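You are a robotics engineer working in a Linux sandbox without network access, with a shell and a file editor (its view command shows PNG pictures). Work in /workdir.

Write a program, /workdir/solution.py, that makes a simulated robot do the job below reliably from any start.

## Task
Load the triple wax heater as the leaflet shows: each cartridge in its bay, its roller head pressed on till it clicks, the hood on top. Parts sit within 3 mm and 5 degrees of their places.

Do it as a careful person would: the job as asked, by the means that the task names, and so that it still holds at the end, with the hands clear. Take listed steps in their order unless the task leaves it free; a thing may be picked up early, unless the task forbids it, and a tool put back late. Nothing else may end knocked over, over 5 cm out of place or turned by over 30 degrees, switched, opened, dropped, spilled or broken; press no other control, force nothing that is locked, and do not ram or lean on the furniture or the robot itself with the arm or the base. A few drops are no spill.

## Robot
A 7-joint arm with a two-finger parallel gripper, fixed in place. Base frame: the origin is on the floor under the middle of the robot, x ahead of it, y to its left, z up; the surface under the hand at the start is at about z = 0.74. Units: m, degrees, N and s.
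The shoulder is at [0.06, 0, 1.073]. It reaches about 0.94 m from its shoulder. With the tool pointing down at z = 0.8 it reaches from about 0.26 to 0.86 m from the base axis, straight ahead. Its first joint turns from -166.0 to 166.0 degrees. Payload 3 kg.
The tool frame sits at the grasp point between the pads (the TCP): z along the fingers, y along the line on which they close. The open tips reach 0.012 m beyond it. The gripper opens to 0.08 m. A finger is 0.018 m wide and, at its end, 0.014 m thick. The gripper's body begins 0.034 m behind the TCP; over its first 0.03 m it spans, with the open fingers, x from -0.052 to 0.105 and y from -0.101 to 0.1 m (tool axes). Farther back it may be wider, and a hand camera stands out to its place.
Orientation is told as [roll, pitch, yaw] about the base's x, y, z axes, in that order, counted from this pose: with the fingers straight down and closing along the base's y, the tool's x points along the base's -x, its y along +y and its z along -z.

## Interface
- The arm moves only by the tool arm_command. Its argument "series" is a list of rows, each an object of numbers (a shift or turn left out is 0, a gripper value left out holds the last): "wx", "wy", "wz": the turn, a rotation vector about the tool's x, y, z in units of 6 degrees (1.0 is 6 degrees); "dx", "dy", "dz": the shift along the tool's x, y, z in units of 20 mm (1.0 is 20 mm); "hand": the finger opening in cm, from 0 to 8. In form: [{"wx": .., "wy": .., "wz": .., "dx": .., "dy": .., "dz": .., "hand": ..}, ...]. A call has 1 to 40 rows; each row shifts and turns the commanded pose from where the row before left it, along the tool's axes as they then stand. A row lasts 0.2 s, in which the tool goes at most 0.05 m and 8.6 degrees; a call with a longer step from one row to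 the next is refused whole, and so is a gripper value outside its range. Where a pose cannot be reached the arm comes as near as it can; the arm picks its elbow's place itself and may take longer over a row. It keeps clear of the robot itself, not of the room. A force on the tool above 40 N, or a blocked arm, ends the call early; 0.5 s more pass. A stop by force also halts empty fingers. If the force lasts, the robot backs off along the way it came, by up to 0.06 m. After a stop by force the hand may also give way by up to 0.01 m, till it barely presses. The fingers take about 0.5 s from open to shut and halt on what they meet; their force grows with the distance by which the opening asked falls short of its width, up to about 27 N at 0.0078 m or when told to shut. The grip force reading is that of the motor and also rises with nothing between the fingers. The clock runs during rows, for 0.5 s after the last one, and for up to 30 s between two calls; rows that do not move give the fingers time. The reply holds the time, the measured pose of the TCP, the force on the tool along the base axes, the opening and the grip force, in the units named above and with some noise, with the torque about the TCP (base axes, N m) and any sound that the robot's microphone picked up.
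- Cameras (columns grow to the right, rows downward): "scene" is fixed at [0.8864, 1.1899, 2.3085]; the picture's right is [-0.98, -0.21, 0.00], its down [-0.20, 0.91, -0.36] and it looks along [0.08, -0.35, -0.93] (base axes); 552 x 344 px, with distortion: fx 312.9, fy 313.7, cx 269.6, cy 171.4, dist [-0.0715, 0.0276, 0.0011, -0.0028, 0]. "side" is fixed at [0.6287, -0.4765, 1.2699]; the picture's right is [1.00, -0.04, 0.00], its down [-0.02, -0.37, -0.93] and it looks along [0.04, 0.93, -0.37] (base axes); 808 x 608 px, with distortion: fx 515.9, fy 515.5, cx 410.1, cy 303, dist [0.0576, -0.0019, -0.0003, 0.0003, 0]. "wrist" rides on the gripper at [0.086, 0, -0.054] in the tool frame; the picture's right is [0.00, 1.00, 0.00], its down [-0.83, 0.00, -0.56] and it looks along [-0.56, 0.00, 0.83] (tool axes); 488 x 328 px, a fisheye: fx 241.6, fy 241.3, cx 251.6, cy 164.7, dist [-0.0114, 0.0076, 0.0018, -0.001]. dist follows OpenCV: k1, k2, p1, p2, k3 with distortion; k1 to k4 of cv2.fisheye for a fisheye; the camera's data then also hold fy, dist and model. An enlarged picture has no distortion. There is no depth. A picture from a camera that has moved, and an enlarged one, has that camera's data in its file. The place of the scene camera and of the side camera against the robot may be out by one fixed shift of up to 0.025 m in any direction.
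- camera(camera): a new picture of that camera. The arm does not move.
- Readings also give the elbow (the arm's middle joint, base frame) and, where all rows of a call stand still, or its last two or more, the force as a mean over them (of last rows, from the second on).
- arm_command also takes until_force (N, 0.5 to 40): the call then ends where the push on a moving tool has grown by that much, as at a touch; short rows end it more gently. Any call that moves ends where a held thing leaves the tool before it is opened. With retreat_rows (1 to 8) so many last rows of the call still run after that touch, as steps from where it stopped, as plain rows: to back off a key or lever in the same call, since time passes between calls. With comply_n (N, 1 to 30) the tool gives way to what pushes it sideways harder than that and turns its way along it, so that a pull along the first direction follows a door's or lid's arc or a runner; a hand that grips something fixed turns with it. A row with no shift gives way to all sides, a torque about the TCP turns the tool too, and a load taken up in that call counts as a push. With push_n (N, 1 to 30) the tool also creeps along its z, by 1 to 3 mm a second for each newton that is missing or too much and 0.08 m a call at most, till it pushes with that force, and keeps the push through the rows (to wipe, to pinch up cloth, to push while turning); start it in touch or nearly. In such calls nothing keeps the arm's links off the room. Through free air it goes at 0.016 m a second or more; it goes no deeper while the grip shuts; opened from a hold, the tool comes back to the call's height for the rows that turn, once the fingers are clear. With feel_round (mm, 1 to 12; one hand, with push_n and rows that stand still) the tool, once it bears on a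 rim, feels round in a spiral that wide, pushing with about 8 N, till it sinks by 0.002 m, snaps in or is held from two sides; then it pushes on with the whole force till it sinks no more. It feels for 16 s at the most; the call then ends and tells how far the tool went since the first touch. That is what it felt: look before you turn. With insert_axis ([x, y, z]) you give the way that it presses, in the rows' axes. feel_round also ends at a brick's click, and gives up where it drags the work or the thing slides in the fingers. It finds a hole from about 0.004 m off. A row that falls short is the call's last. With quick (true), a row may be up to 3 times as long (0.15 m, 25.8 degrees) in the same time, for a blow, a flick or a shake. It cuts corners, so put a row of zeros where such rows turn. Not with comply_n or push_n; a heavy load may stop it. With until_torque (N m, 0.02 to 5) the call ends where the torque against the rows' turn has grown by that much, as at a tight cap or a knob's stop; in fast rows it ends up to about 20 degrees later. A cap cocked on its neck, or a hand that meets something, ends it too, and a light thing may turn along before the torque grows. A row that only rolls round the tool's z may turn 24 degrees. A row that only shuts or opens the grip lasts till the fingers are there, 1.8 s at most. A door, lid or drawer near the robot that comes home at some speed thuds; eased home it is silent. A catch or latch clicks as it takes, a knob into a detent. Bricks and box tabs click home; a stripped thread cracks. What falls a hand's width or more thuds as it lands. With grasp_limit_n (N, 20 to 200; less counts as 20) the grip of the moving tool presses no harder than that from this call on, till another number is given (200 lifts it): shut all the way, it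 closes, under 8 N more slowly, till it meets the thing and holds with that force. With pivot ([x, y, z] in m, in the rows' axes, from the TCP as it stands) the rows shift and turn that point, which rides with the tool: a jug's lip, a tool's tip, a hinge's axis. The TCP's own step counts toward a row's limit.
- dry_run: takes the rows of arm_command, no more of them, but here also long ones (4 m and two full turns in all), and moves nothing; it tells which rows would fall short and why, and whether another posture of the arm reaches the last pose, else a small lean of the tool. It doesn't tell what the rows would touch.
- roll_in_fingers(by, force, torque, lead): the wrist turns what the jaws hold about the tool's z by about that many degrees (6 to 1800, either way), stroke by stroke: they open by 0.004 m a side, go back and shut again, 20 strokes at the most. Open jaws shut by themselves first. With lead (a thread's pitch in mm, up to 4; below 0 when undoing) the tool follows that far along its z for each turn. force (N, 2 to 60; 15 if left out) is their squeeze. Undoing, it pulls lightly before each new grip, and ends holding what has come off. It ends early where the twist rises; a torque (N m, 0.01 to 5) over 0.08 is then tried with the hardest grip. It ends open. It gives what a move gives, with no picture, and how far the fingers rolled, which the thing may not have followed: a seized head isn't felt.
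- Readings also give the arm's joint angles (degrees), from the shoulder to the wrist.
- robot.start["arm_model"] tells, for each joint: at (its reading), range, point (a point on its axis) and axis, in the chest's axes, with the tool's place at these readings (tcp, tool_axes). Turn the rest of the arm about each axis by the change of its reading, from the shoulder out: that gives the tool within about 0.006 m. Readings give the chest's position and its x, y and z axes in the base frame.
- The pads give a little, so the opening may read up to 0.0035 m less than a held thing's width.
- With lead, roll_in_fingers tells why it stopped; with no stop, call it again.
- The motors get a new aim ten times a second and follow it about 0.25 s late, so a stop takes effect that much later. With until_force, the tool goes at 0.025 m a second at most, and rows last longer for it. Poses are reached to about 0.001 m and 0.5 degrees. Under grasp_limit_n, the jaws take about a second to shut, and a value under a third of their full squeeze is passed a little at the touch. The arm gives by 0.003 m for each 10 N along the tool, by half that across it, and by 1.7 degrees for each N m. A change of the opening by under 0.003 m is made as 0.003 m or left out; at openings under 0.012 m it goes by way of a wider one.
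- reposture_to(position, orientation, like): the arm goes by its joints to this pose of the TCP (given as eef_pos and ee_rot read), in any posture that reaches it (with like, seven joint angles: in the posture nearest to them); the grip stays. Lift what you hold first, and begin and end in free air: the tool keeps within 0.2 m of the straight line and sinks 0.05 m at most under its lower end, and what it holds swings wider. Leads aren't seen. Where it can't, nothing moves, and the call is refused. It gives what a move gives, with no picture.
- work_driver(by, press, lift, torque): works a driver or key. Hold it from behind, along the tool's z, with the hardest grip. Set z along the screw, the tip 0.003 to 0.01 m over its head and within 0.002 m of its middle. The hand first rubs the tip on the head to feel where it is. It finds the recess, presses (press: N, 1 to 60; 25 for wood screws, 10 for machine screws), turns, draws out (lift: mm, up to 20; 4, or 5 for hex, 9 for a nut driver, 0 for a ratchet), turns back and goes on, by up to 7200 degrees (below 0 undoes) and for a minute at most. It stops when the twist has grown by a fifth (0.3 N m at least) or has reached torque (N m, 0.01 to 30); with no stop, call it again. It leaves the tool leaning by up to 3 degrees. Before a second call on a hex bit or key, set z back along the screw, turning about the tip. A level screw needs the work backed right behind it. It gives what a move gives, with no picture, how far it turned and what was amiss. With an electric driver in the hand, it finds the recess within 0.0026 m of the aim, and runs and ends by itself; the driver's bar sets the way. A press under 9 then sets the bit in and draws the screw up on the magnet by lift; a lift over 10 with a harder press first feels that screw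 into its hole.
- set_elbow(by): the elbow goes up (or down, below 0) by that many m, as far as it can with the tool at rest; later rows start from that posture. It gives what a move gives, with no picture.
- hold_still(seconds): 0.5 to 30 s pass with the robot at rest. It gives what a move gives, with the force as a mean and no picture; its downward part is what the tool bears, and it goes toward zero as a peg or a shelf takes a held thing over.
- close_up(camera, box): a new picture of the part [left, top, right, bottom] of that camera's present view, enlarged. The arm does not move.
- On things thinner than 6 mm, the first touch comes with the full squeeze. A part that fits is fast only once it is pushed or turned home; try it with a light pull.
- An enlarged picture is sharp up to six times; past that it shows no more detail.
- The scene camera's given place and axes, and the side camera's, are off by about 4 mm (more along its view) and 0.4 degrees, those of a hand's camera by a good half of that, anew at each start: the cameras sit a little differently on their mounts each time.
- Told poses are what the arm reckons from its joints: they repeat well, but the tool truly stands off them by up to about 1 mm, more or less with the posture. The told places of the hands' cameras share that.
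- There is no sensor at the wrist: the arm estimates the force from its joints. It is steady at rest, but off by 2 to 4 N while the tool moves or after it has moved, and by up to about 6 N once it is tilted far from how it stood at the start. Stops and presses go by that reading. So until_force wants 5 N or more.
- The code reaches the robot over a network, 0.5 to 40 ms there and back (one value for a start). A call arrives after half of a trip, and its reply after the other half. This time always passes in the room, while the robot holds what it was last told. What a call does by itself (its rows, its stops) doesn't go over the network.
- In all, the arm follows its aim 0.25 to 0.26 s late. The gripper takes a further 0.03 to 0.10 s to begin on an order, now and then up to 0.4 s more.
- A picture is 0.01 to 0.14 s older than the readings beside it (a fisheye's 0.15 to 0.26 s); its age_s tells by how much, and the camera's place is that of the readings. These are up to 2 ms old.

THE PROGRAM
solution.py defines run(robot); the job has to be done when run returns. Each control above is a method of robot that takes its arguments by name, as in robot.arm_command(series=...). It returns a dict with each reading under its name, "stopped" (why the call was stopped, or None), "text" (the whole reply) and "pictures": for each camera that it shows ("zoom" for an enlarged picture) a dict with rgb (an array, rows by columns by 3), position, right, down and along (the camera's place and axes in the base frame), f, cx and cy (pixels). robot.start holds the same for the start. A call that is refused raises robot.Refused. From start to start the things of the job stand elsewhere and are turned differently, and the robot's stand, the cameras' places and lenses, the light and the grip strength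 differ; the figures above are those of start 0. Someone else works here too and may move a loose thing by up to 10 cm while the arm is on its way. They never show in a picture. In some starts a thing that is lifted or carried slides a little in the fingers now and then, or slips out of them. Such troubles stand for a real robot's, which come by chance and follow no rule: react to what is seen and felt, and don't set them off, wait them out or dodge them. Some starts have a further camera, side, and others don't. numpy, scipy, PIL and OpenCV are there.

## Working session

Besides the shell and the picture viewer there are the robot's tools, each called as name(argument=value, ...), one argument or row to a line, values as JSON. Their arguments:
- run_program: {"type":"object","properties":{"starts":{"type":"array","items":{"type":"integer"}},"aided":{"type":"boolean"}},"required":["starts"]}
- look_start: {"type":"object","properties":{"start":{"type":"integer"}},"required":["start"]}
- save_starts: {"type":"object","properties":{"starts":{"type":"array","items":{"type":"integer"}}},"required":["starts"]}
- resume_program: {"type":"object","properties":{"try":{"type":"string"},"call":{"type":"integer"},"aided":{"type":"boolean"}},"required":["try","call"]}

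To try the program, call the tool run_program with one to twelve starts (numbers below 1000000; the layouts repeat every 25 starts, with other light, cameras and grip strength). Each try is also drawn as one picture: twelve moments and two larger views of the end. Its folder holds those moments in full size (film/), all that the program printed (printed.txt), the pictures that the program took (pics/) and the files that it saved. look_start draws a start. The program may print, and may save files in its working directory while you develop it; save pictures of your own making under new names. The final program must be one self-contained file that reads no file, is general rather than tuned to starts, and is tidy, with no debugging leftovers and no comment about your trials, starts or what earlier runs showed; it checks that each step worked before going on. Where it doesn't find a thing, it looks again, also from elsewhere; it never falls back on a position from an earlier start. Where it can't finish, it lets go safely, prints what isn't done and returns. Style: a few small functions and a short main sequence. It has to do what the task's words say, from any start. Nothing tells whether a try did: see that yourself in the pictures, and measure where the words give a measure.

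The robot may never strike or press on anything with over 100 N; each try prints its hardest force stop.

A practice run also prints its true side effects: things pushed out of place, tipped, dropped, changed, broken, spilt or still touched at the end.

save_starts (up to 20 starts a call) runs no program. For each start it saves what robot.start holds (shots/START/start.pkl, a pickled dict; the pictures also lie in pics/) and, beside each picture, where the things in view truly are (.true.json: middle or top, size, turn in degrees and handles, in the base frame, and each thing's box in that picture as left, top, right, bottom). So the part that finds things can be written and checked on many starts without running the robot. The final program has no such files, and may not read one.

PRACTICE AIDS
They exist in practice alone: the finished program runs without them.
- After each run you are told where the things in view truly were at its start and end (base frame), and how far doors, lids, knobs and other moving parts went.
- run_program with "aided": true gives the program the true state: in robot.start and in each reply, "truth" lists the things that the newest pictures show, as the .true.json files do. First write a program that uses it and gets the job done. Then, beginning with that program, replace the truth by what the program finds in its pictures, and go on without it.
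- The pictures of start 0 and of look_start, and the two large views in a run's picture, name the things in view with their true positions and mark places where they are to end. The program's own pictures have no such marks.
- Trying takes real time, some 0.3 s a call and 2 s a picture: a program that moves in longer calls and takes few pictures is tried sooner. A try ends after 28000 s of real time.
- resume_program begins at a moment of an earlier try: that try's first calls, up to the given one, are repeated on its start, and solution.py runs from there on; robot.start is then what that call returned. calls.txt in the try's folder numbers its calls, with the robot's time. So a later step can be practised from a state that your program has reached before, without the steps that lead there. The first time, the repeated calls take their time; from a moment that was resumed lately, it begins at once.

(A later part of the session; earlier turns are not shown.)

```bash
cd /workdir && cat src/d_act.py
```

```text
# ---------------------------------------------------------------- the arm


class Surprise(Exception):
    """Something is not as planned; the things named have to be found anew."""

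    def __init__(self, what, *lost):
        super().__init__(what)
        self.lost = lost


class Arm:
    """Moves the robot, and keeps its last reading and the move for which it holds a part."""

    def __init__(self, robot):
        self.robot, self.reading, self.kinematics, self.held = robot, robot.start, Kinematics(robot.start), None
        self.lens = robot.start["pictures"]["wrist"]
        self.camera_place = inverse(self.pose) @ camera_pose(self.lens)

    @property
    def pose(self):
        turned = Rotation.from_euler("xyz", self.reading["ee_rot"], degrees=True).as_matrix()
        return frame(turned, self.reading["eef_pos"]) @ HAND_DOWN

    @property
    def opening(self):
        return round(1000 * self.reading["grip_width"])

    def rows(self, hands):
        steps = inverse(np.concatenate([self.pose[None], hands[:-1]])) @ hands
        values = np.c_[steps[:, :3, 3] / 0.02, np.degrees(rotation_vector(steps[:, :3, :3])) / 6]
        return [dict(zip(("dx", "dy", "dz", "wx", "wy", "wz"), map(float, row))) for row in values]

    def command(self, rows, **options):
        """Run rows; true if they were stopped early."""
        for first in range(0, len(rows), 40):
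            self.reading = self.robot.arm_command(series=rows[first:first + 40], **options)
            if self.held and ("left the tool" in str(self.reading["stopped"]) or self.opening < self.held.width / 2):
                part, self.held = self.held.part, None
                raise Surprise(f"the {part.name} slipped out of the fingers", part)
            if self.reading["stopped"]:
                return True
        return False

    def grip(self, opening):
        self.command([{"hand": min(opening, 80) / 10}])

    def line(self, goal, until_force=9):
        """Go straight to a pose, slowly and only until a touch if a force is given; returns how far it stays short."""
        step = difference(goal, self.pose)
        count = int(max(norm(step[:3]) / 0.015, norm(step[3:]) / 0.07)) + 1
        hands = nudged(self.pose, np.outer(np.r_[np.linspace(0, 1, count + 1)[1:], 1], step))
        self.command(self.rows(hands), **({"until_force": until_force} if until_force else {}))
        return norm(difference(goal, self.pose)[:3])

    def rise(self, height=HOVER):
        self.line(shift(z=height) @ self.pose, None)

    def can_follow(self, hands):
        sparse = hands[::-max(2, len(hands) // 30 + 1)][::-1]
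        try:
            return "every row is in reach" in self.robot.dry_run(series=self.rows(sparse))["text"]
        except self.robot.Refused:
            return False

    def travel(self, scene, goal):
        """Go to a pose through free air."""
        if abs(self.reading["joint angles"][2]) > 30 and self.reading["joint angles"][1] > 10:
            self.reading = self.robot.set_elbow(by=0.3)
        loads, part = [(hand_shape(self.opening), np.eye(4))], self.held and self.held.part
        if part:
            loads.append((part.shape, inverse(self.held.grasp)))
        for hands in routes(self.kinematics, self.reading["joint angles"], np.array([self.pose, goal]), loads, scene.known(part)):
            if self.can_follow(hands[1:]):
                if self.command(self.rows(hands[[*range(1, len(hands)), -1]])) or not is_near(difference(goal, self.pose)):
                    raise Surprise("the arm was held up on its way")
                return
        raise Surprise("the arm has no clear way")

    def view(self, scene, thing=None):
        """A picture of the wrist camera; enlarged round a thing if one is given, or None if that is out of sight."""
        if thing is None:
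            reply = self.robot.camera(camera="wrist")
        else:
            box = self.box_round(thing, self.pose)
            if box is None:
                return None
            reply = self.robot.close_up(camera="wrist", box=box)
        picture = next(iter(reply["pictures"].values()))
        if scene.balance is None:
            scene.set_balance(picture["rgb"])
        return View(picture, Thing("hand", hand_shape(self.opening), self.pose), scene)

    def box_round(self, thing, hand):
        local = apply(inverse(hand @ self.camera_place), thing.centre[None])[0]
        angle, (height, width) = np.arctan2(norm(local[:2]), local[2]), self.lens["rgb"].shape[:2]
        pixel = [self.lens["cx"], self.lens["cy"]] + self.lens["f"] * angle * unit(local[:2])
        if angle > 0.91 or not 15 < pixel[1] < height - 50 or norm(local) > 0.75:
            return None
        half = np.clip(self.lens["f"] * (thing.shape.radius + 0.025) / norm(local), 30, 160)
        return [int(edge) for edge in np.r_[pixel - half, pixel + half].clip(0, [width, height] * 2)]


# ---------------------------------------------------------------- looking

STATIONS = ((46, 0.68, 1.12, -90), (24, 0.5, 1.15, 0), (-18, 0.5, 1.15, 0), (-38, 0.66, 1.12, 90))
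OTHER_STATIONS = ((36, 0.6, 1.18, -70), (10, 0.58, 1.2, 0), (-6, 0.42, 1.12, 0), (-30, 0.58, 1.18, 70))


def table_heading(picture):
    """The azimuth of the table's middle, from a picture of the scene camera."""
    v, u = np.mgrid[:picture["rgb"].shape[0], :picture["rgb"].shape[1]]
    camera = camera_pose(picture)
    rays = np.dstack([u - picture["cx"], v - picture["cy"], u * 0 + picture["f"]]) @ camera[:3, :3].T
    points = camera[:3, 3] + rays * (TABLE_Z - camera[2, 3]) / rays[..., 2:]
    patches, _ = ndimage.label(table_pixels(picture["rgb"]) & (norm(points[..., :2]) < 1.2))
    return azimuth(points[patches == np.bincount(patches.ravel())[1:].argmax() + 1].mean(0))


def find_roughly(scene, views):
    """Find all things in whole pictures, beginning where they were last seen. Returns those that are newly found."""
    for thing in scene.known():
        pose, quality = fitted(thing, thing.pose, views)
        thing.pose = pose if sum(quality) > 0.8 * sum(thing.quality) else None
    lost = [thing for thing in scene.things if thing.pose is None]
    for thing in lost:
        pose, thing.quality = find(thing, views, likely_spots(thing, views), 3, 4 * thing.shape.flat)
        thing.pose, thing.views = pose if sum(thing.quality) > 0.5 else None, views
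        if thing is scene.heater and thing.pose is not None and not scene.calibrated:
            calibrate(scene, [thing], rough=True)
    return [thing for thing in lost if thing.pose is not None and thing not in scene.fixtures]


def find_closely(scene, things, wide_views):
    """Settle the poses of things by their close-ups, and the first time the camera's place as well."""
    for thing in things:
        spot = apply(thing.pose, probes(thing.shape, thing.shape.colours[0])[0]).mean(0)
        known = fitted(thing, thing.pose, thing.views)
        fits = [known] if sum(known[1]) > 1.6 else [known, find(thing, thing.views, [spot], 8, 8)]
        thing.pose, quality = max(fits, key=lambda fit: sum(fit[1]))
        if sum(quality) < 0.8:
            thing.pose = None
        elif thing is scene.heater:
            thing.pose = thing.pose @ turn("z", 180 * (label_side(thing) < 0))
            thing.views = thing.views + wide_views
    if not scene.calibrated and scene.heater.pose is not None:
        calibrate(scene, [thing for thing in things if thing.pose is not None])
        scene.calibrated = True
    for thing in scene.known():
        if thing in scene.fixtures:
            thing.pose = refine(thing, thing.pose, wide_views, (12, 8, 6, 4, 3))
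        thing.quality = match(thing, thing.pose, wide_views)


def survey(arm, scene, stations):
    """Look the table over from above: whole pictures on the way out, close-ups of what was missing on the way back."""
    heading = table_heading(arm.robot.start["pictures"]["scene"])
    hands = [shift(*SHOULDER) @ turn("z", heading + side) @ shift(reach, 0, height) @ turn("z", spin) @ HAND_DOWN @ turn("y", 3.5)
             for side, reach, height, spin in stations]
    hands = hands[::1 if azimuth(arm.pose[:3, 3]) > heading else -1]
    views = []
    for hand in hands:
        arm.travel(scene, hand)
        views.append(arm.view(scene))
    if scene.outline is None:
        scene.map_table(views)
    found = find_roughly(scene, views)
    for thing in found:
        thing.views = []
    for hand in hands[::-1]:
        in_sight = [thing for thing in found if arm.box_round(thing, hand)]
        if in_sight:
            arm.travel(scene, hand)
        for thing in in_sight:
            thing.views += filter(None, [arm.view(scene, thing)])
    find_closely(scene, [thing for thing in found if thing.views], views)
    scene.in_doubt = False


def look(arm, scene, part):
    """A whole picture and a close-up of a part, after making sure that nothing round about has gone."""
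    views = list(filter(None, [arm.view(scene), arm.view(scene, part)]))
    gone = [thing for thing in scene.known(part) if match(thing, thing.pose, views[:1])[0] < -0.2]
    if gone:
        raise Surprise(f"the {gone[0].name} has moved", *gone)
    return views


def refit(thing, views, stiffness=None):
    """Bring a thing's pose up to date; false if the views do not show it there."""
    pose, quality = improved(thing, fitted(thing, thing.pose, views, stiffness), views, 5, stiffness, 0.08)
    if sum(quality) < 1.05 or quality[1] < 0.6:
        return False
    thing.pose = pose
    return True


def confirm(thing, views, stiffness=None):
    if not refit(thing, views, stiffness):
        raise Surprise(f"the {thing.name} is not as expected", thing)


def look_at_loose(arm, scene, part):
    """Measure a loose part. One view tells its distance poorly, so it is held to the table or board that it rests on."""
    views, before = look(arm, scene, part), part.shape.lowest(part.pose)
    confirm(part, views)
    base = part.shape.lowest(part.pose)
    for level in (TABLE_Z, TABLE_Z + 0.009):
        if abs((before + base) / 2 - level) < 0.0035:
            part.pose = shift(z=level - base) @ part.pose
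            part.pose = refine(part, part.pose, views, (4, 3, 2, 1.5), tether(part.pose, frame(position=part.centre), RESTING))


def look_at_held(arm, scene, move):
    """Measure how the held part sits in the fingers, and the heater if it is to go there."""
    part, hand = move.part, arm.pose
    part.pose, level = hand @ inverse(move.grasp), unit(np.cross(hand[:3, 1], UP))
    views, pivot = look(arm, scene, part), frame(np.c_[level, hand[:3, 1], np.cross(level, hand[:3, 1])], hand[:3, 3])
    confirm(part, views, tether(part.pose, pivot, IN_FINGERS))
    move.grasp = inverse(part.pose) @ hand
    if move.seats:
        confirm(scene.heater, views)
        move.goal = seat_near(scene, part)


def seat_near(scene, part):
    """The part's seat, facing the way that the part does."""
    return max(scene.heater.pose @ part.seat @ ACROSS, key=lambda seat: seat[:3, 0] @ part.pose[:3, 0])


# ---------------------------------------------------------------- handling


def approach(arm, scene, due):
    """Bring the hand over the part that is to move next; returns the move once a look from there bears it out."""
    seen = None
    for _ in range(6):
        move = next_move(arm.kinematics, scene, due, arm.pose)
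        if move.goal is None:
            raise Surprise(f"there is no way to take the {move.part.name}", move.part)
        hand = move.part.pose @ move.grasp
        if abs(arm.opening - move.opening) > 2:
            arm.grip(move.opening)
        if move.part is seen and is_near(difference(shift(z=HOVER) @ hand, arm.pose)):
            arm.line(shift(z=0.05) @ hand, None)
            return move
        move.part.mishaps.append(hand)
        arm.travel(scene, shift(z=HOVER) @ hand)
        move.part.mishaps.pop()
        look_at_loose(arm, scene, move.part)
        seen = move.part
    raise Surprise(f"no grasp of the {seen.name} holds up to a look", seen)


def take(arm, move):
    """Lower the hand round the part, shut it, and lift the part; or slide the part, if the move is a nudge."""
    part, hand = move.part, move.part.pose @ move.grasp
    part.mishaps.append(hand)
    if arm.line(hand) > 0.004:
        raise Surprise(f"the hand met something on its way down to the {part.name}", part)
    part.moved = True
    if move.width == 0:
        arm.line(move.goal @ move.grasp, 12)
        arm.line(nudged(arm.pose, 0.005 * unit(difference(hand, arm.pose) * [1, 1, 0, 0, 0, 0])))
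        raise Surprise(f"the {part.name} has been slid aside", part)
    arm.grip(0)
    if not -5 < arm.opening - move.width < 3 or arm.line(shift(z=0.02) @ hand, 7) > 0.005:
        arm.line(hand)
        arm.grip(move.opening)
        raise Surprise(f"the {part.name} does not come up as planned", part)
    part.mishaps.pop()
    arm.held = move
    arm.rise(HOVER - 0.02)


def carry(arm, scene, due):
    """Bring the held part over its goal, which is chosen anew if it no longer suits the way the part sits in the fingers."""
    for _ in range(4):
        move = arm.held
        above = shift(z=HOVER + move.part.depth * move.seats)
        arm.travel(scene, above @ move.goal @ move.grasp)
        look_at_held(arm, scene, move)
        held = Grip(move.width, move.grasp[None], np.zeros(1))
        suits = np.isfinite(stance_costs(arm.kinematics, move.goal @ held.grasps, move.opening, scene.known(move.part), held.costs, 0.5))
        if suits[0] and is_near(difference(above @ move.goal @ move.grasp, arm.pose)):
            return move
        if not suits[0]:
            other = placing(arm.kinematics, scene, move.part, held, move.opening, move.part in due)
            arm.held = move if other.goal is None else other
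    raise Surprise(f"there is no way to place the {move.part.name}")


def let_go(arm):
    """Take the load off the hand, open it and rise."""
    move, arm.held = arm.held, None
    if arm.reading["force"][2] > 6:
        arm.rise((arm.reading["force"][2] - 3) / 2000)
    arm.grip(move.opening)
    arm.rise()


def set_down(arm, move):
    arm.line(shift(z=0.03) @ move.goal @ move.grasp, None)
    arm.line(shift(z=-0.0005) @ move.goal @ move.grasp, 6)
    let_go(arm)
    move.part.pose = levelled(move.goal) if tilt(move.goal) < 45 else move.goal


def push_home(arm, scene, move):
    """Line the held part up just over its seat and push it in; after a miss, lift it and look again."""
    part, over = move.part, shift(z=move.part.depth + 0.007)
    for attempt in range(4):
        for _ in range(3):
            if arm.line(over @ move.goal @ move.grasp) > 0.012:
                raise Surprise(f"the {part.name} met something on its way down", scene.heater)
            look_at_held(arm, scene, move)
            if norm(difference(over @ move.goal, part.pose) * [1, 1, 0.3, 0.05, 0.05, 0.05]) < 0.002:
                break
        hand = move.goal @ shift(x=(0, 0, 0.0018, -0.0018)[attempt]) @ move.grasp
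        arm.line(over @ hand)
        arm.line(shift(z=-0.002 - part.force / 1800) @ hand, part.force)
        proud = arm.pose[2, 3] - hand[2, 3]
        if proud < min(part.depth - 0.0025, 0.6 * part.depth + 0.02):
            let_go(arm)
            part.pose = shift(z=max(proud, 0)) @ move.goal
            return
        arm.rise(0.01 + max(arm.reading["force"][2], 0) / 2000)
    raise Surprise(f"the {part.name} does not go into its seat")


def is_started(scene, part):
    """Whether a part has gone so far into its seat that it is to be pressed, and no longer pulled."""
    seat = seat_near(scene, part)
    off, size = difference(part.pose, seat), part.shape.radius
    return norm((part.centre - part.shape.centre(seat))[:2]) < 0.005 and norm(off[3:]) * size < 0.008 and off[2] < part.depth - 0.002


def press(arm, scene, part):
    """Press on a part's top with the fingertips; returns how far it then stands above its seat."""
    seat = seat_near(scene, part)
    top = seat @ shift(z=(part.shape.corners[:, 2] + part.shape.swell).max() + 0.0122) @ ACROSS @ HAND_DOWN
    hand = min(top, key=lambda hand: norm(difference(hand, arm.pose)[3:]))
    arm.grip(0)
    arm.travel(scene, shift(z=part.depth + 0.02) @ hand)
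    arm.line(shift(z=-0.02) @ hand, 34)
    proud = arm.pose[2, 3] - hand[2, 3]
    arm.rise()
    return proud


def settle(arm, scene, part):
    """Make sure that a part which has gone into its seat is all the way home, and press it there if not."""
    seat = seat_near(scene, part)
    part.pose = shift(z=max(part.pose[2, 3] - seat[2, 3], 0)) @ seat
    views = look(arm, scene, part) if arm.box_round(part, arm.pose) else []
    if views:
        confirm(scene.heater, views)
        part.pose = seat_near(scene, part) @ inverse(seat) @ part.pose
        seat = seat_near(scene, part)
    home = views and refit(part, views, tether(part.pose, seat, IN_SEAT)) and part.pose[2, 3] - seat[2, 3] < 0.0022
    if not home and (part.force < 10 or not any(abs(press(arm, scene, part)) < 0.0025 for _ in range(2))):
        raise Surprise(f"the {part.name} is not home", part)
    scene.mount_on_heater(part)


def recover(arm, scene):
    """Get the hand free and empty: a held part is set down on a free spot, or else where it is."""
    move = arm.held
    arm.rise()
    if move:
        move.part.pose = arm.pose @ inverse(move.grasp)
        safe = setting_down(arm.kinematics, scene, move.part, Grip(move.width, move.grasp[None], np.zeros(1)), move.opening)
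        if safe.goal is not None:
            arm.travel(scene, shift(z=HOVER) @ safe.goal @ move.grasp)
        drop = move.part.shape.lowest(arm.pose @ inverse(move.grasp)) - TABLE_Z
        arm.line(shift(z=-drop - 0.01) @ arm.pose, 6)
        let_go(arm)
        move.part.pose = None


def advance(arm, scene, due):
    """One step toward getting the due parts into their seats."""
    if scene.in_doubt:
        survey(arm, scene, STATIONS)
    if any(thing.pose is None for thing in due + [scene.heater]):
        survey(arm, scene, OTHER_STATIONS)
    found = [part for part in due if part.pose is not None]
    if not found or scene.heater.pose is None:
        raise Surprise("not all that is needed is in sight")
    for part in found:
        if is_started(scene, part):
            return settle(arm, scene, part)
    take(arm, approach(arm, scene, sorted(found, key=lambda part: not part.moved)))
    move = carry(arm, scene, found)
    if move.seats:
        push_home(arm, scene, move)
    else:
        set_down(arm, move)


def load_heater(arm, scene):
    """Work through the leaflet's steps; after a surprise, get free and look the table over again."""
    surprises = 0
    for _ in range(90):
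        steps = [[part for part in parts if part in scene.things] for parts in (scene.cartridges, scene.heads, [scene.hood])]
        if not any(steps) or surprises > 20:
            return
        try:
            if scene.in_doubt and surprises:
                recover(arm, scene)
                for thing in lost:
                    thing.pose = None
            advance(arm, scene, next(filter(None, steps)))
        except Surprise as surprise:
            print(f"Looking again: {surprise}.")
            scene.in_doubt, surprises, lost = True, surprises + 1, surprise.lost


def run(robot):
    arm, scene = Arm(robot), Scene()
    load_heater(arm, scene)
    recover(arm, scene)
    left = [thing.name for thing in scene.things if isinstance(thing, Part)]
    print(f"Not installed: {', '.join(left)}." if left else "The heater is loaded.")
```

```bash
cd /workdir && cat src/a_geo.py src/z_dbg.py
```

```text
"""Load the triple wax heater: cartridges into their bays, roller heads onto them, the hood on top.

Things are found by fitting their shapes to pictures of the wrist camera. A part that lies, or that
cannot be taken where it is, is first stood up or set down on a free spot of the table.
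Poses are 4 x 4 matrices in the base frame; lengths are in m, but shapes are given in mm.
"""
from dataclasses import dataclass, field
from functools import lru_cache

import cv2
import numpy as np
from scipy import ndimage
from scipy.spatial.transform import Rotation

TABLE_Z = 0.74
SHOULDER = np.array([0.06, 0.0, 0.0])
UP = np.array([0.0, 0.0, 1.0])
RANDOM = np.random.default_rng(0)

# ---------------------------------------------------------------- poses


def frame(rotation=np.eye(3), position=(0, 0, 0)):
    rotation, position = np.asarray(rotation, float), np.asarray(position, float)
    pose = np.zeros(np.broadcast_shapes(rotation.shape[:-2], position.shape[:-1]) + (4, 4))
    pose[..., :3, :3], pose[..., :3, 3], pose[..., 3, 3] = rotation, position, 1
    return pose


def rotation(vector):
    vector = np.asarray(vector, float)
    return Rotation.from_rotvec(vector.reshape(-1, 3)).as_matrix().reshape(vector.shape[:-1] + (3, 3))


def rotation_vector(matrix):
    return Rotation.from_matrix(matrix.reshape(-1, 3, 3)).as_rotvec().reshape(matrix.shape[:-1])


def turn(axis, degrees):
    return frame(rotation(np.radians(degrees)[..., None] * np.eye(3)["xyz".index(axis)]))


def shift(x=0.0, y=0.0, z=0.0):
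    return frame(position=np.stack(np.broadcast_arrays(x, y, z), -1))


def apply(pose, points):
    return points @ np.swapaxes(pose[..., :3, :3], -1, -2) + pose[..., None, :3, 3]


def nudged(pose, step):
    """The pose shifted by step[:3] and turned in place by step[3:], both in base axes."""
    return frame(rotation(step[..., 3:]) @ pose[..., :3, :3], pose[..., :3, 3] + step[..., :3])


def difference(goal, pose):
    """The step that nudges pose onto goal."""
    twist = rotation_vector(goal[..., :3, :3] @ np.swapaxes(pose[..., :3, :3], -1, -2))
    return np.concatenate([goal[..., :3, 3] - pose[..., :3, 3], twist], -1)


def norm(vectors):
    return np.sqrt(np.einsum("...i,...i", vectors, vectors))


def unit(vectors):
    return vectors / (norm(vectors)[..., None] + 1e-12)


def azimuth(points):
    return np.degrees(np.arctan2(points[..., 1], points[..., 0] - SHOULDER[0]))


def tilt(pose):
    return np.degrees(np.arccos(np.clip(pose[..., 2, 2], -1, 1)))


inverse = np.linalg.inv
HAND_DOWN = turn("y", 180)

# ---------------------------------------------------------------- shapes

TABLE, WOOD, WHITE, HONEY, ROSE, ALOE, BLUE, PURPLE, TINT, DARK, UNSEEN = range(11)


class Piece:
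    """A convex solid between two rings of points, swollen by a radius. Prints are not solid."""

    def __init__(self, ring_a, ring_b, colour, radius=0.0, smooth=False, solid=True, place=np.eye(4)):
        local = np.vstack([ring_a, ring_b]) / 1000
        self.moved = lambda pose: Piece(ring_a, ring_b, colour, radius, smooth, solid, pose @ place)
        self.colour, self.radius, self.solid = colour, radius / 1000, solid
        self.box = place @ shift(*(local.max(0) + local.min(0)) / 2), np.ptp(local, axis=0) / 2 + self.radius
        self.corners = apply(place, local)
        a, b = np.split(self.corners, 2)
        here, ahead = np.arange(len(a)), np.roll(np.arange(len(a)), -1)
        caps = [np.cross(ring[1] - ring[0], ring[2] - ring[0]) for ring in (a, b)]
        normals, on_face = unit(np.vstack([np.cross(a[ahead] - a, b - a), *caps])), np.vstack([a, a[0], b[0]])
        self.normals = normals * np.sign(((on_face - self.corners.mean(0)) * normals).sum(1))[:, None]
        self.offsets = (self.normals * on_face).sum(1) + self.radius
        start, end = np.vstack([a, b, a]), np.vstack([a[ahead], b[ahead], b])
        faces = np.c_[np.tile(here, 3), np.r_[here * 0 + len(a), here * 0 + len(a) + 1, np.roll(here, 1)]]
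        sharp = np.r_[np.ones(2 * len(a), bool), np.full(len(a), not smooth)] & (radius == 0)
        counts = np.clip(np.round(norm(end - start) / 0.004), 0, 16).astype(int)
        edge = np.repeat(np.arange(len(counts)), counts)
        along = np.concatenate([(np.arange(count) + 1) / (count + 1) for count in counts])
        self.points = start[edge] + (end - start)[edge] * along[:, None]
        self.tangents, self.faces, self.sharp = unit(end - start)[edge], faces[edge], sharp[edge]

    def entry(self, eye, rays):
        """How far each ray from the eye runs before it enters the piece."""
        slope = self.normals @ rays.T
        cross = (self.offsets - self.normals @ eye)[:, None] / np.where(slope == 0, 1e-12, slope)
        first, last = np.where(slope < 0, cross, 0).max(0), np.where(slope >= 0, cross, np.inf).min(0)
        return np.where((first < last) & (first > 0.005), first, np.inf)

    def outline(self, eye):
        """Points and directions of the edges that can show from the eye."""
        front = (self.normals @ eye > self.offsets)[self.faces]
        shown = (front[:, 0] != front[:, 1]) | (front.all(1) & self.sharp)
        points, tangents = self.points[shown], self.tangents[shown]
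        outward = unit(np.cross(tangents, points - eye))
        outward *= np.sign((outward * self.normals[self.faces[shown]].sum(1)).sum(1))[:, None]
        return points + outward * self.radius, tangents


def oblong(length, width, z, x=0, y=0):
    return np.array([[x + a * length / 2, y + b * width / 2, z] for a, b in ((1, 1), (-1, 1), (-1, -1), (1, -1))])


def block(length, width, low, high, colour, radius=0.0, x=0, y=0, **more):
    length, width = length - 2 * radius, width - 2 * radius
    return Piece(oblong(length, width, low + radius, x, y), oblong(length, width, high - radius, x, y),
                 colour, radius, **more)


def pillar(length, width, corner, low, high, colour, radius=0.0, **more):
    """An upright block with round corners; a cylinder where the corners meet."""
    angles = np.radians(np.arange(16) * 22.5 + 11.25)
    ring = np.repeat(oblong(length - 2 * corner, width - 2 * corner, 0), 4, 0)
    ring += (corner - radius) * 1.01 * np.c_[np.cos(angles), np.sin(angles), 0 * angles]
    return Piece(ring + UP * (low + radius), ring + UP * (high - radius), colour, radius, smooth=True, **more)


def printed(length, width, low, high, colour, x=0, y=0):
    return block(length, width, low, high, colour, x=x, y=y, solid=False)


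class Shape:
    """Pieces round an origin at the bottom middle, with x along the length.

    rests: the attitudes in which it can lie (none: flat on the table). swing: how far it may face away from the robot.
    """

    def __init__(self, pieces, colours=(), rests=(), swing=180):
        self.pieces, self.colours, self.rests, self.swing = pieces, colours, np.array(rests), swing
        solids = [piece for piece in pieces if piece.solid]
        self.boxes = np.array([piece.box[0] for piece in solids]), np.array([piece.box[1] for piece in solids])
        self.corners = np.vstack([piece.corners for piece in solids])
        self.swell = np.concatenate([np.full(len(piece.corners), piece.radius) for piece in solids])
        self.middle = (self.corners.max(0) + self.corners.min(0)) / 2
        self.radius = (norm(self.corners - self.middle) + self.swell).max()
        self.flat = len(rests) == 0

    def lowest(self, pose):
        return (apply(pose, self.corners)[..., 2] - self.swell).min(-1)

    def centre(self, pose):
        return pose[..., :3, :3] @ self.middle + pose[..., :3, 3]

    def cast(self, pose, eye, rays):
        """Distance to the first surface on each ray, and that surface's colour."""
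        depth, colour = np.full(len(rays), np.inf), np.full(len(rays), UNSEEN)
        offset = self.centre(pose) - eye
        near = np.flatnonzero((rays @ offset) ** 2 > offset @ offset - (self.radius + 0.005) ** 2)
        eye, rays = (eye - pose[:3, 3]) @ pose[:3, :3], rays[near] @ pose[:3, :3]
        for piece in self.pieces:
            entry = piece.entry(eye, rays)
            closer = entry < depth[near]
            depth[near[closer]], colour[near[closer]] = entry[closer], piece.colour
        return depth, colour


def cartridge_shape(colour):
    pieces = [block(56, 25, 0, 98, colour, 3), block(46, 17, 93, 108, colour, 1.5)]
    pieces += [printed(44, 0.2, 73, 93, WHITE, y=side * 12.5) for side in (-1, 1)]
    return Shape(pieces, [colour], [turn("x", 0), turn("x", 90), turn("y", 90), turn("x", 75), turn("x", 105)])


def head_shape(colour, width):
    pieces = [block(54, 24, 0, 16, colour, 1.5), Piece(oblong(52, 22, 16), oblong(width + 6, 15, 27), colour),
              pillar(11, 11, 5.5, -width / 2, width / 2, WHITE, place=shift(z=0.0295) @ turn("y", 90)),
              printed(46.6, 17.6, -0.1, 0.1, colour)]
    pieces += [block(3, 12, 25, 34, colour, 1, x=side * (width / 2 + 1.5)) for side in (-1, 1)]
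    return Shape(pieces, [colour], [turn("x", 0), turn("x", 90), turn("x", 110), turn("x", 130), turn("y", 90)])


def heater_shape():
    pieces = [pillar(239, 80, 16, 1.5, 80, WHITE, 7), block(208, 42, 77, 85, ROSE, 1.5),
              printed(208, 42, 80.1, 80.3, ROSE), printed(200, 0.2, 10, 66, ROSE, y=-40)]
    for x, colour in zip(BAY_X, (HONEY, ROSE, ALOE)):
        pieces += [printed(56.8, 25.8, 84.9, 85.1, UNSEEN, x), printed(57, 0.2, 31, 62, WHITE, x, -40.1),
                   printed(48, 0.2, 50, 59, colour, x, -40.2)]
    return Shape(pieces, [ROSE, WHITE])


def hood_shape():
    pieces = [block(216, 49.5, 1, 78, TINT, 1), pillar(14, 14, 7, 78, 84, ROSE), pillar(20, 20, 10, 83, 96, ROSE, 1.2)]
    return Shape(pieces, [ROSE, TINT], [turn("x", 0)])


def leaflet_shape():
    leaning, foot = shift(y=-0.0965) @ turn("x", -27), np.array([[0, 4, 5], [0, 4, 190], [0, 172, 88]])
    return Shape([block(420, 3, 0, 297, WHITE, y=1.5, place=leaning),
                  Piece(foot - [200, 0, 0], foot + [200, 0, 0], WHITE, place=leaning)], [WHITE], swing=50)


def board_shape(width, ribs=()):
    pieces = [block(250, width, 0, 9, WOOD)] + [block(40, 4, 9, 25, WOOD, x=x, y=y) for x in ribs for y in (-16, 16)]
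    return Shape(pieces, [WOOD])


@lru_cache(None)
def hand_shape(opening_mm):
    """Fingers (the first six pieces), palm, camera and wrist, in the tool frame."""
    pieces = [block(length, thick, low, high, UNSEEN, y=side * (opening_mm + thick) / 2) for side in (-1, 1)
              for length, thick, low, high in ((18, 14.6, -6, 12.2), (20, 21, -20, -6), (22, 27, -35, -20))]
    pieces += [block(40, 200, -60, -34, UNSEEN), block(60, 204, -103, -60, UNSEEN),
               block(32, 34, -81, -45, UNSEEN, x=-36), block(60, 24, -80, -62, UNSEEN, x=55),
               block(25, 25, -12.5, 12.5, UNSEEN, place=shift(0.0925, 0, -0.0655) @ turn("y", -34.3)),
               block(92, 140, -150, -103, UNSEEN, y=-25)]
    return Shape(pieces)


# ---------------------------------------------------------------- things and how they are held

BAY_X = (-66, 0, 66)


@dataclass(eq=False)
class Grip:
    """Poses of the hand in a part's frame that close on one width (mm), and what speaks against each."""
    width: float
    grasps: np.ndarray
    costs: np.ndarray


def grip(width, axes, points, backs, cost=0.0):
    """All grasps round the closing axes (the y of these turns) at the points (mm), first ones and deep ones cheapest."""
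    axes, points = np.reshape(axes, (-1, 4, 4)), np.array(points) / 1000
    point, axis, lean, back = (index.ravel() for index in np.meshgrid(
        range(len(points)), range(len(axes)), np.arange(-180, 180, 3), backs))
    grasps = frame(position=points[point]) @ axes[axis] @ HAND_DOWN @ turn("y", lean) @ shift(z=-back / 1000)
    return Grip(width, grasps, cost + 0.2 * point + (back / max(backs)) ** 2)


@dataclass(eq=False)
class Thing:
    name: str
    shape: Shape
    pose: np.ndarray = None
    views: list = field(default_factory=list)
    quality: tuple = (0, 0)

    @property
    def centre(self):
        return self.shape.centre(self.pose)


@dataclass(eq=False)
class Part(Thing):
    """A thing to install. It is pushed down by depth (m) into its seat on the heater, with force (N) at the most.

    stands: attitudes in which it may be let go on the table, each with its cost. mishaps: poses of the hand that failed.
    """
    seat: np.ndarray = None
    depth: float = 0.0
    force: float = 0.0
    grips: tuple = ()
    stands: tuple = ()
    moved: bool = False
    mishaps: list = field(default_factory=list)


ACROSS, ENDWISE = turn("z", [0, 180]), turn("z", [90, 270])
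UPRIGHT, LYING = 4, 18


def cartridge_part(name, colour, bay_x):
    points = [(0, 0, z) for z in (89, 80, 65, 50)]
    grips = grip(25, ACROSS, points + [(x, 0, 80) for x in (-14, 14)], (0, 6)), grip(56, ENDWISE, points, (0, 3, 6, 9), 0.5)
    stands = [(np.eye(4), UPRIGHT)] + [(turn(axis, angle), LYING) for axis in "xy" for angle in (-90, 90)]
    return Part(f"{name} cartridge", cartridge_shape(colour), seat=shift(bay_x / 1000, 0, 0.015), depth=0.07, force=30,
                grips=grips, stands=stands)


def head_part(name, colour, width, bay_x):
    grips = (grip(24, ACROSS, [(0, 0, 14.5), (-14, 0, 13), (14, 0, 13)], (0, 2, 4)),
             grip(54, ENDWISE, [(0, 0, 10), (0, 0, 14)], (3, 5, 7, 9, 11), 1),
             grip(35, turn("x", 90) @ ACROSS, [(0, 0, 17.5)], (2, 4, 6), 3))
    stands = [(turn("x", angle), UPRIGHT + (angle / 10) ** 2) for angle in range(-27, 28, 3)]
    stands += [(turn("x", angle), LYING) for angle in (-100, 100)]
    return Part(f"{name} head", head_shape(colour, width), seat=shift(bay_x / 1000, 0, 0.113), depth=0.01, force=30,
                grips=grips, stands=stands)


def hood_part():
    grips = [grip(20, turn("z", np.arange(0, 360, 15)), [(0, 0, 93)], (0, 2, 4))]
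    return Part("hood", hood_shape(), seat=shift(z=0.079), depth=0.005, force=7, grips=grips, stands=[(np.eye(4), UPRIGHT)])


# ---- development hooks (not part of the final program)
import pickle, time, traceback
LOG, _T0 = [], time.time()
_KEYS = {'roller': 'roller head board', 'cartridge': 'cartridge board', 'heater': 'triple'}
_TRUTH, _OUT, _print = {}, [], print
def print(*a, **k): _OUT.append(' '.join(map(str, a)))
def _note(*a): print('[%4.0f]' % _ARM[0].reading['clock'], *a, flush=True)
def _err(t):
    k = t.name.split()[0]; k = _KEYS.get(k, k)
    g = next((v for n, v in _TRUTH.items() if k in n), None)
    if g is None or t.pose is None: return ''
    c = t.pose @ np.r_[0, 0, g['size'][2] / 2, 1]; yaw = np.degrees(np.arctan2(t.pose[1, 0], t.pose[0, 0]))
    return 'err(%.1f %.1f %.1f y%.1f t%.1f)' % (*(c[:3] - g['centre']) * 1e3, (yaw - g['yaw'] + 90) % 180 - 90, tilt(t.pose) - g['tilt'])
_ARM, _SC = [], []
class _Robot:
    def __init__(s, r): s.r, s.start, s.Refused, s.n = r, r.start, r.Refused, 0
    def __getattr__(s, name):
        def call(**kw):
            r = getattr(s.r, name)(**kw); s.n += 1
            for t in r.get('truth') or []: _TRUTH[t['name']] = t
            if r.get('pictures'):
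                a, sc = _ARM[0], _SC[0]
                LOG.append(dict(pic=next(iter(r['pictures'].values())), r={k: v for k, v in a.reading.items() if k != 'pictures'}, truth=r.get('truth'), n=s.n,
                                poses={t.name: t.pose for t in sc.things}, mount=sc.mount, balance=sc.balance, held=a.held and (a.held.part.name, a.held.grasp), tag=name))
            heard = [l for l in r['text'].split('\n') if l.startswith('heard')]
            if name == 'dry_run':
                if 'every row is in reach' not in r['text']: _note('DRY', r['text'][:150].replace('\n', ' '))
            elif name == 'set_elbow': _note('elbow', _ARM[0].reading['joint angles'], '->', r['joint angles'], r['stopped'])
            elif heard or r.get('stopped'): _note('  #%d' % s.n, heard, str(r.get('stopped'))[:60], r.get('force'))
            return r
        return call
def _wrap(name, before=None, after=None):
    f = globals()[name]
    def g(*a, **k):
        if before: before(*a, **k)
        r = f(*a, **k)
        if after: after(r, *a, **k)
        return r
    globals()[name] = g
_Arm, _Scene = Arm, Scene
def Arm(robot): _ARM.append(_Arm(_Robot(robot))); return _ARM[0]
def Scene(): _SC.append(_Scene()); return _SC[0]
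def _after_survey(r, arm, sc, st):
    _note('survey #%d' % arm.robot.n, 'mount', np.round(difference(sc.mount, np.eye(4)) * np.repeat([1e3, 57.3], 3), 1))
    for t in sc.things: print('        ', t.name, 'None' if t.pose is None else '%s t%.0f q%.2f %.2f %s' % (np.round(t.centre, 3), tilt(t.pose), *t.quality, _err(t)))
_wrap('survey', after=_after_survey)
_LOOK = []
_improved = improved
def improved(thing, fit, views, jolts, *more):
    old = thing.pose; r = _improved(thing, fit, views, jolts, *more)
    if jolts == 5:
        d = difference(r[0], old); thing.pose = r[0]; e = _err(thing); thing.pose = old
        _note('   look L%d #%d %s q%.2f %.2f d%.1fmm %.1fdeg %s' % (len(LOG), _ARM[0].robot.n, thing.name, *r[1], norm(thing.shape.centre(r[0]) - thing.centre) * 1e3, norm(d[3:]) * 57.3, e))
    return r
def _mv(m): return '%s t%.0f c%.1f w%d/%d l%.0f>%.0f %s' % (m.part.name, tilt(m.part.pose), m.cost, m.width, m.opening, tilt(m.part.pose @ m.grasp @ HAND_DOWN), tilt(m.goal @ m.grasp @ HAND_DOWN), 'SEAT' if m.seats else 't%.0f %s' % (tilt(m.goal), np.round(m.goal[:2, 3], 2)))
_wrap('take', before=lambda arm, m: _note('TAKE #%d' % arm.robot.n, _mv(m), 'q', np.round(arm.reading['joint angles'])), after=lambda r, arm, m: _note('   holds', arm.opening, arm.reading['gripper_force']))
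def _let(arm):
    m = arm.held; goal = seat_near(_SC[0], m.part) if m.seats else m.goal
    d = difference(arm.pose @ inverse(m.grasp), goal); _note('   let go #%d' % arm.robot.n, 'off', np.round(d[:3] @ goal[:3, :3] * 1e3, 1), np.round(d[3:] @ goal[:3, :3] * 57.3, 1), arm.reading['force'])
_wrap('let_go', before=_let)
_wrap('settle', after=lambda r, arm, sc, p: _note('SEATED', p.name, 'dz %.1f' % ((p.pose[2, 3] - seat_near(sc, p)[2, 3]) * 1e3)))
_wrap('press', after=lambda r, arm, sc, p: _note('   PRESS -> %.1f' % (r * 1e3)))
_wrap('look_at_loose', after=lambda r, arm, sc, p: _err(p) and _note('   rested', _err(p)))
_N = [0]
class _Enough(Exception): pass
def _cap(arm, sc):
    _N[0] += 1
    if _N[0] > MAX_SURPRISES or arm.reading['clock'] > 1300: raise _Enough
_wrap('recover', before=_cap)
MAX_SURPRISES = 4
_run = run
def run(robot):
    try: _run(robot)
    except _Enough: print('DEV CAP; left:', [t.name for t in _SC[0].things if isinstance(t, Part)])
    except Exception: traceback.print_exc()
    finally:
        for l in LOG: l['pic'] = dict(l['pic'], rgb=cv2.imencode('.png', l['pic']['rgb'])[1])
        pickle.dump(LOG, open('log.pkl', 'wb')); open('full.txt', 'w').write('\n'.join(_OUT))
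        _print('\n'.join(l for l in _OUT if l.startswith(('Looking', 'The heater', 'Not inst', 'DEV'))), 'real %.0f cpu %.0f' % (time.time() - _T0, time.process_time()))
```

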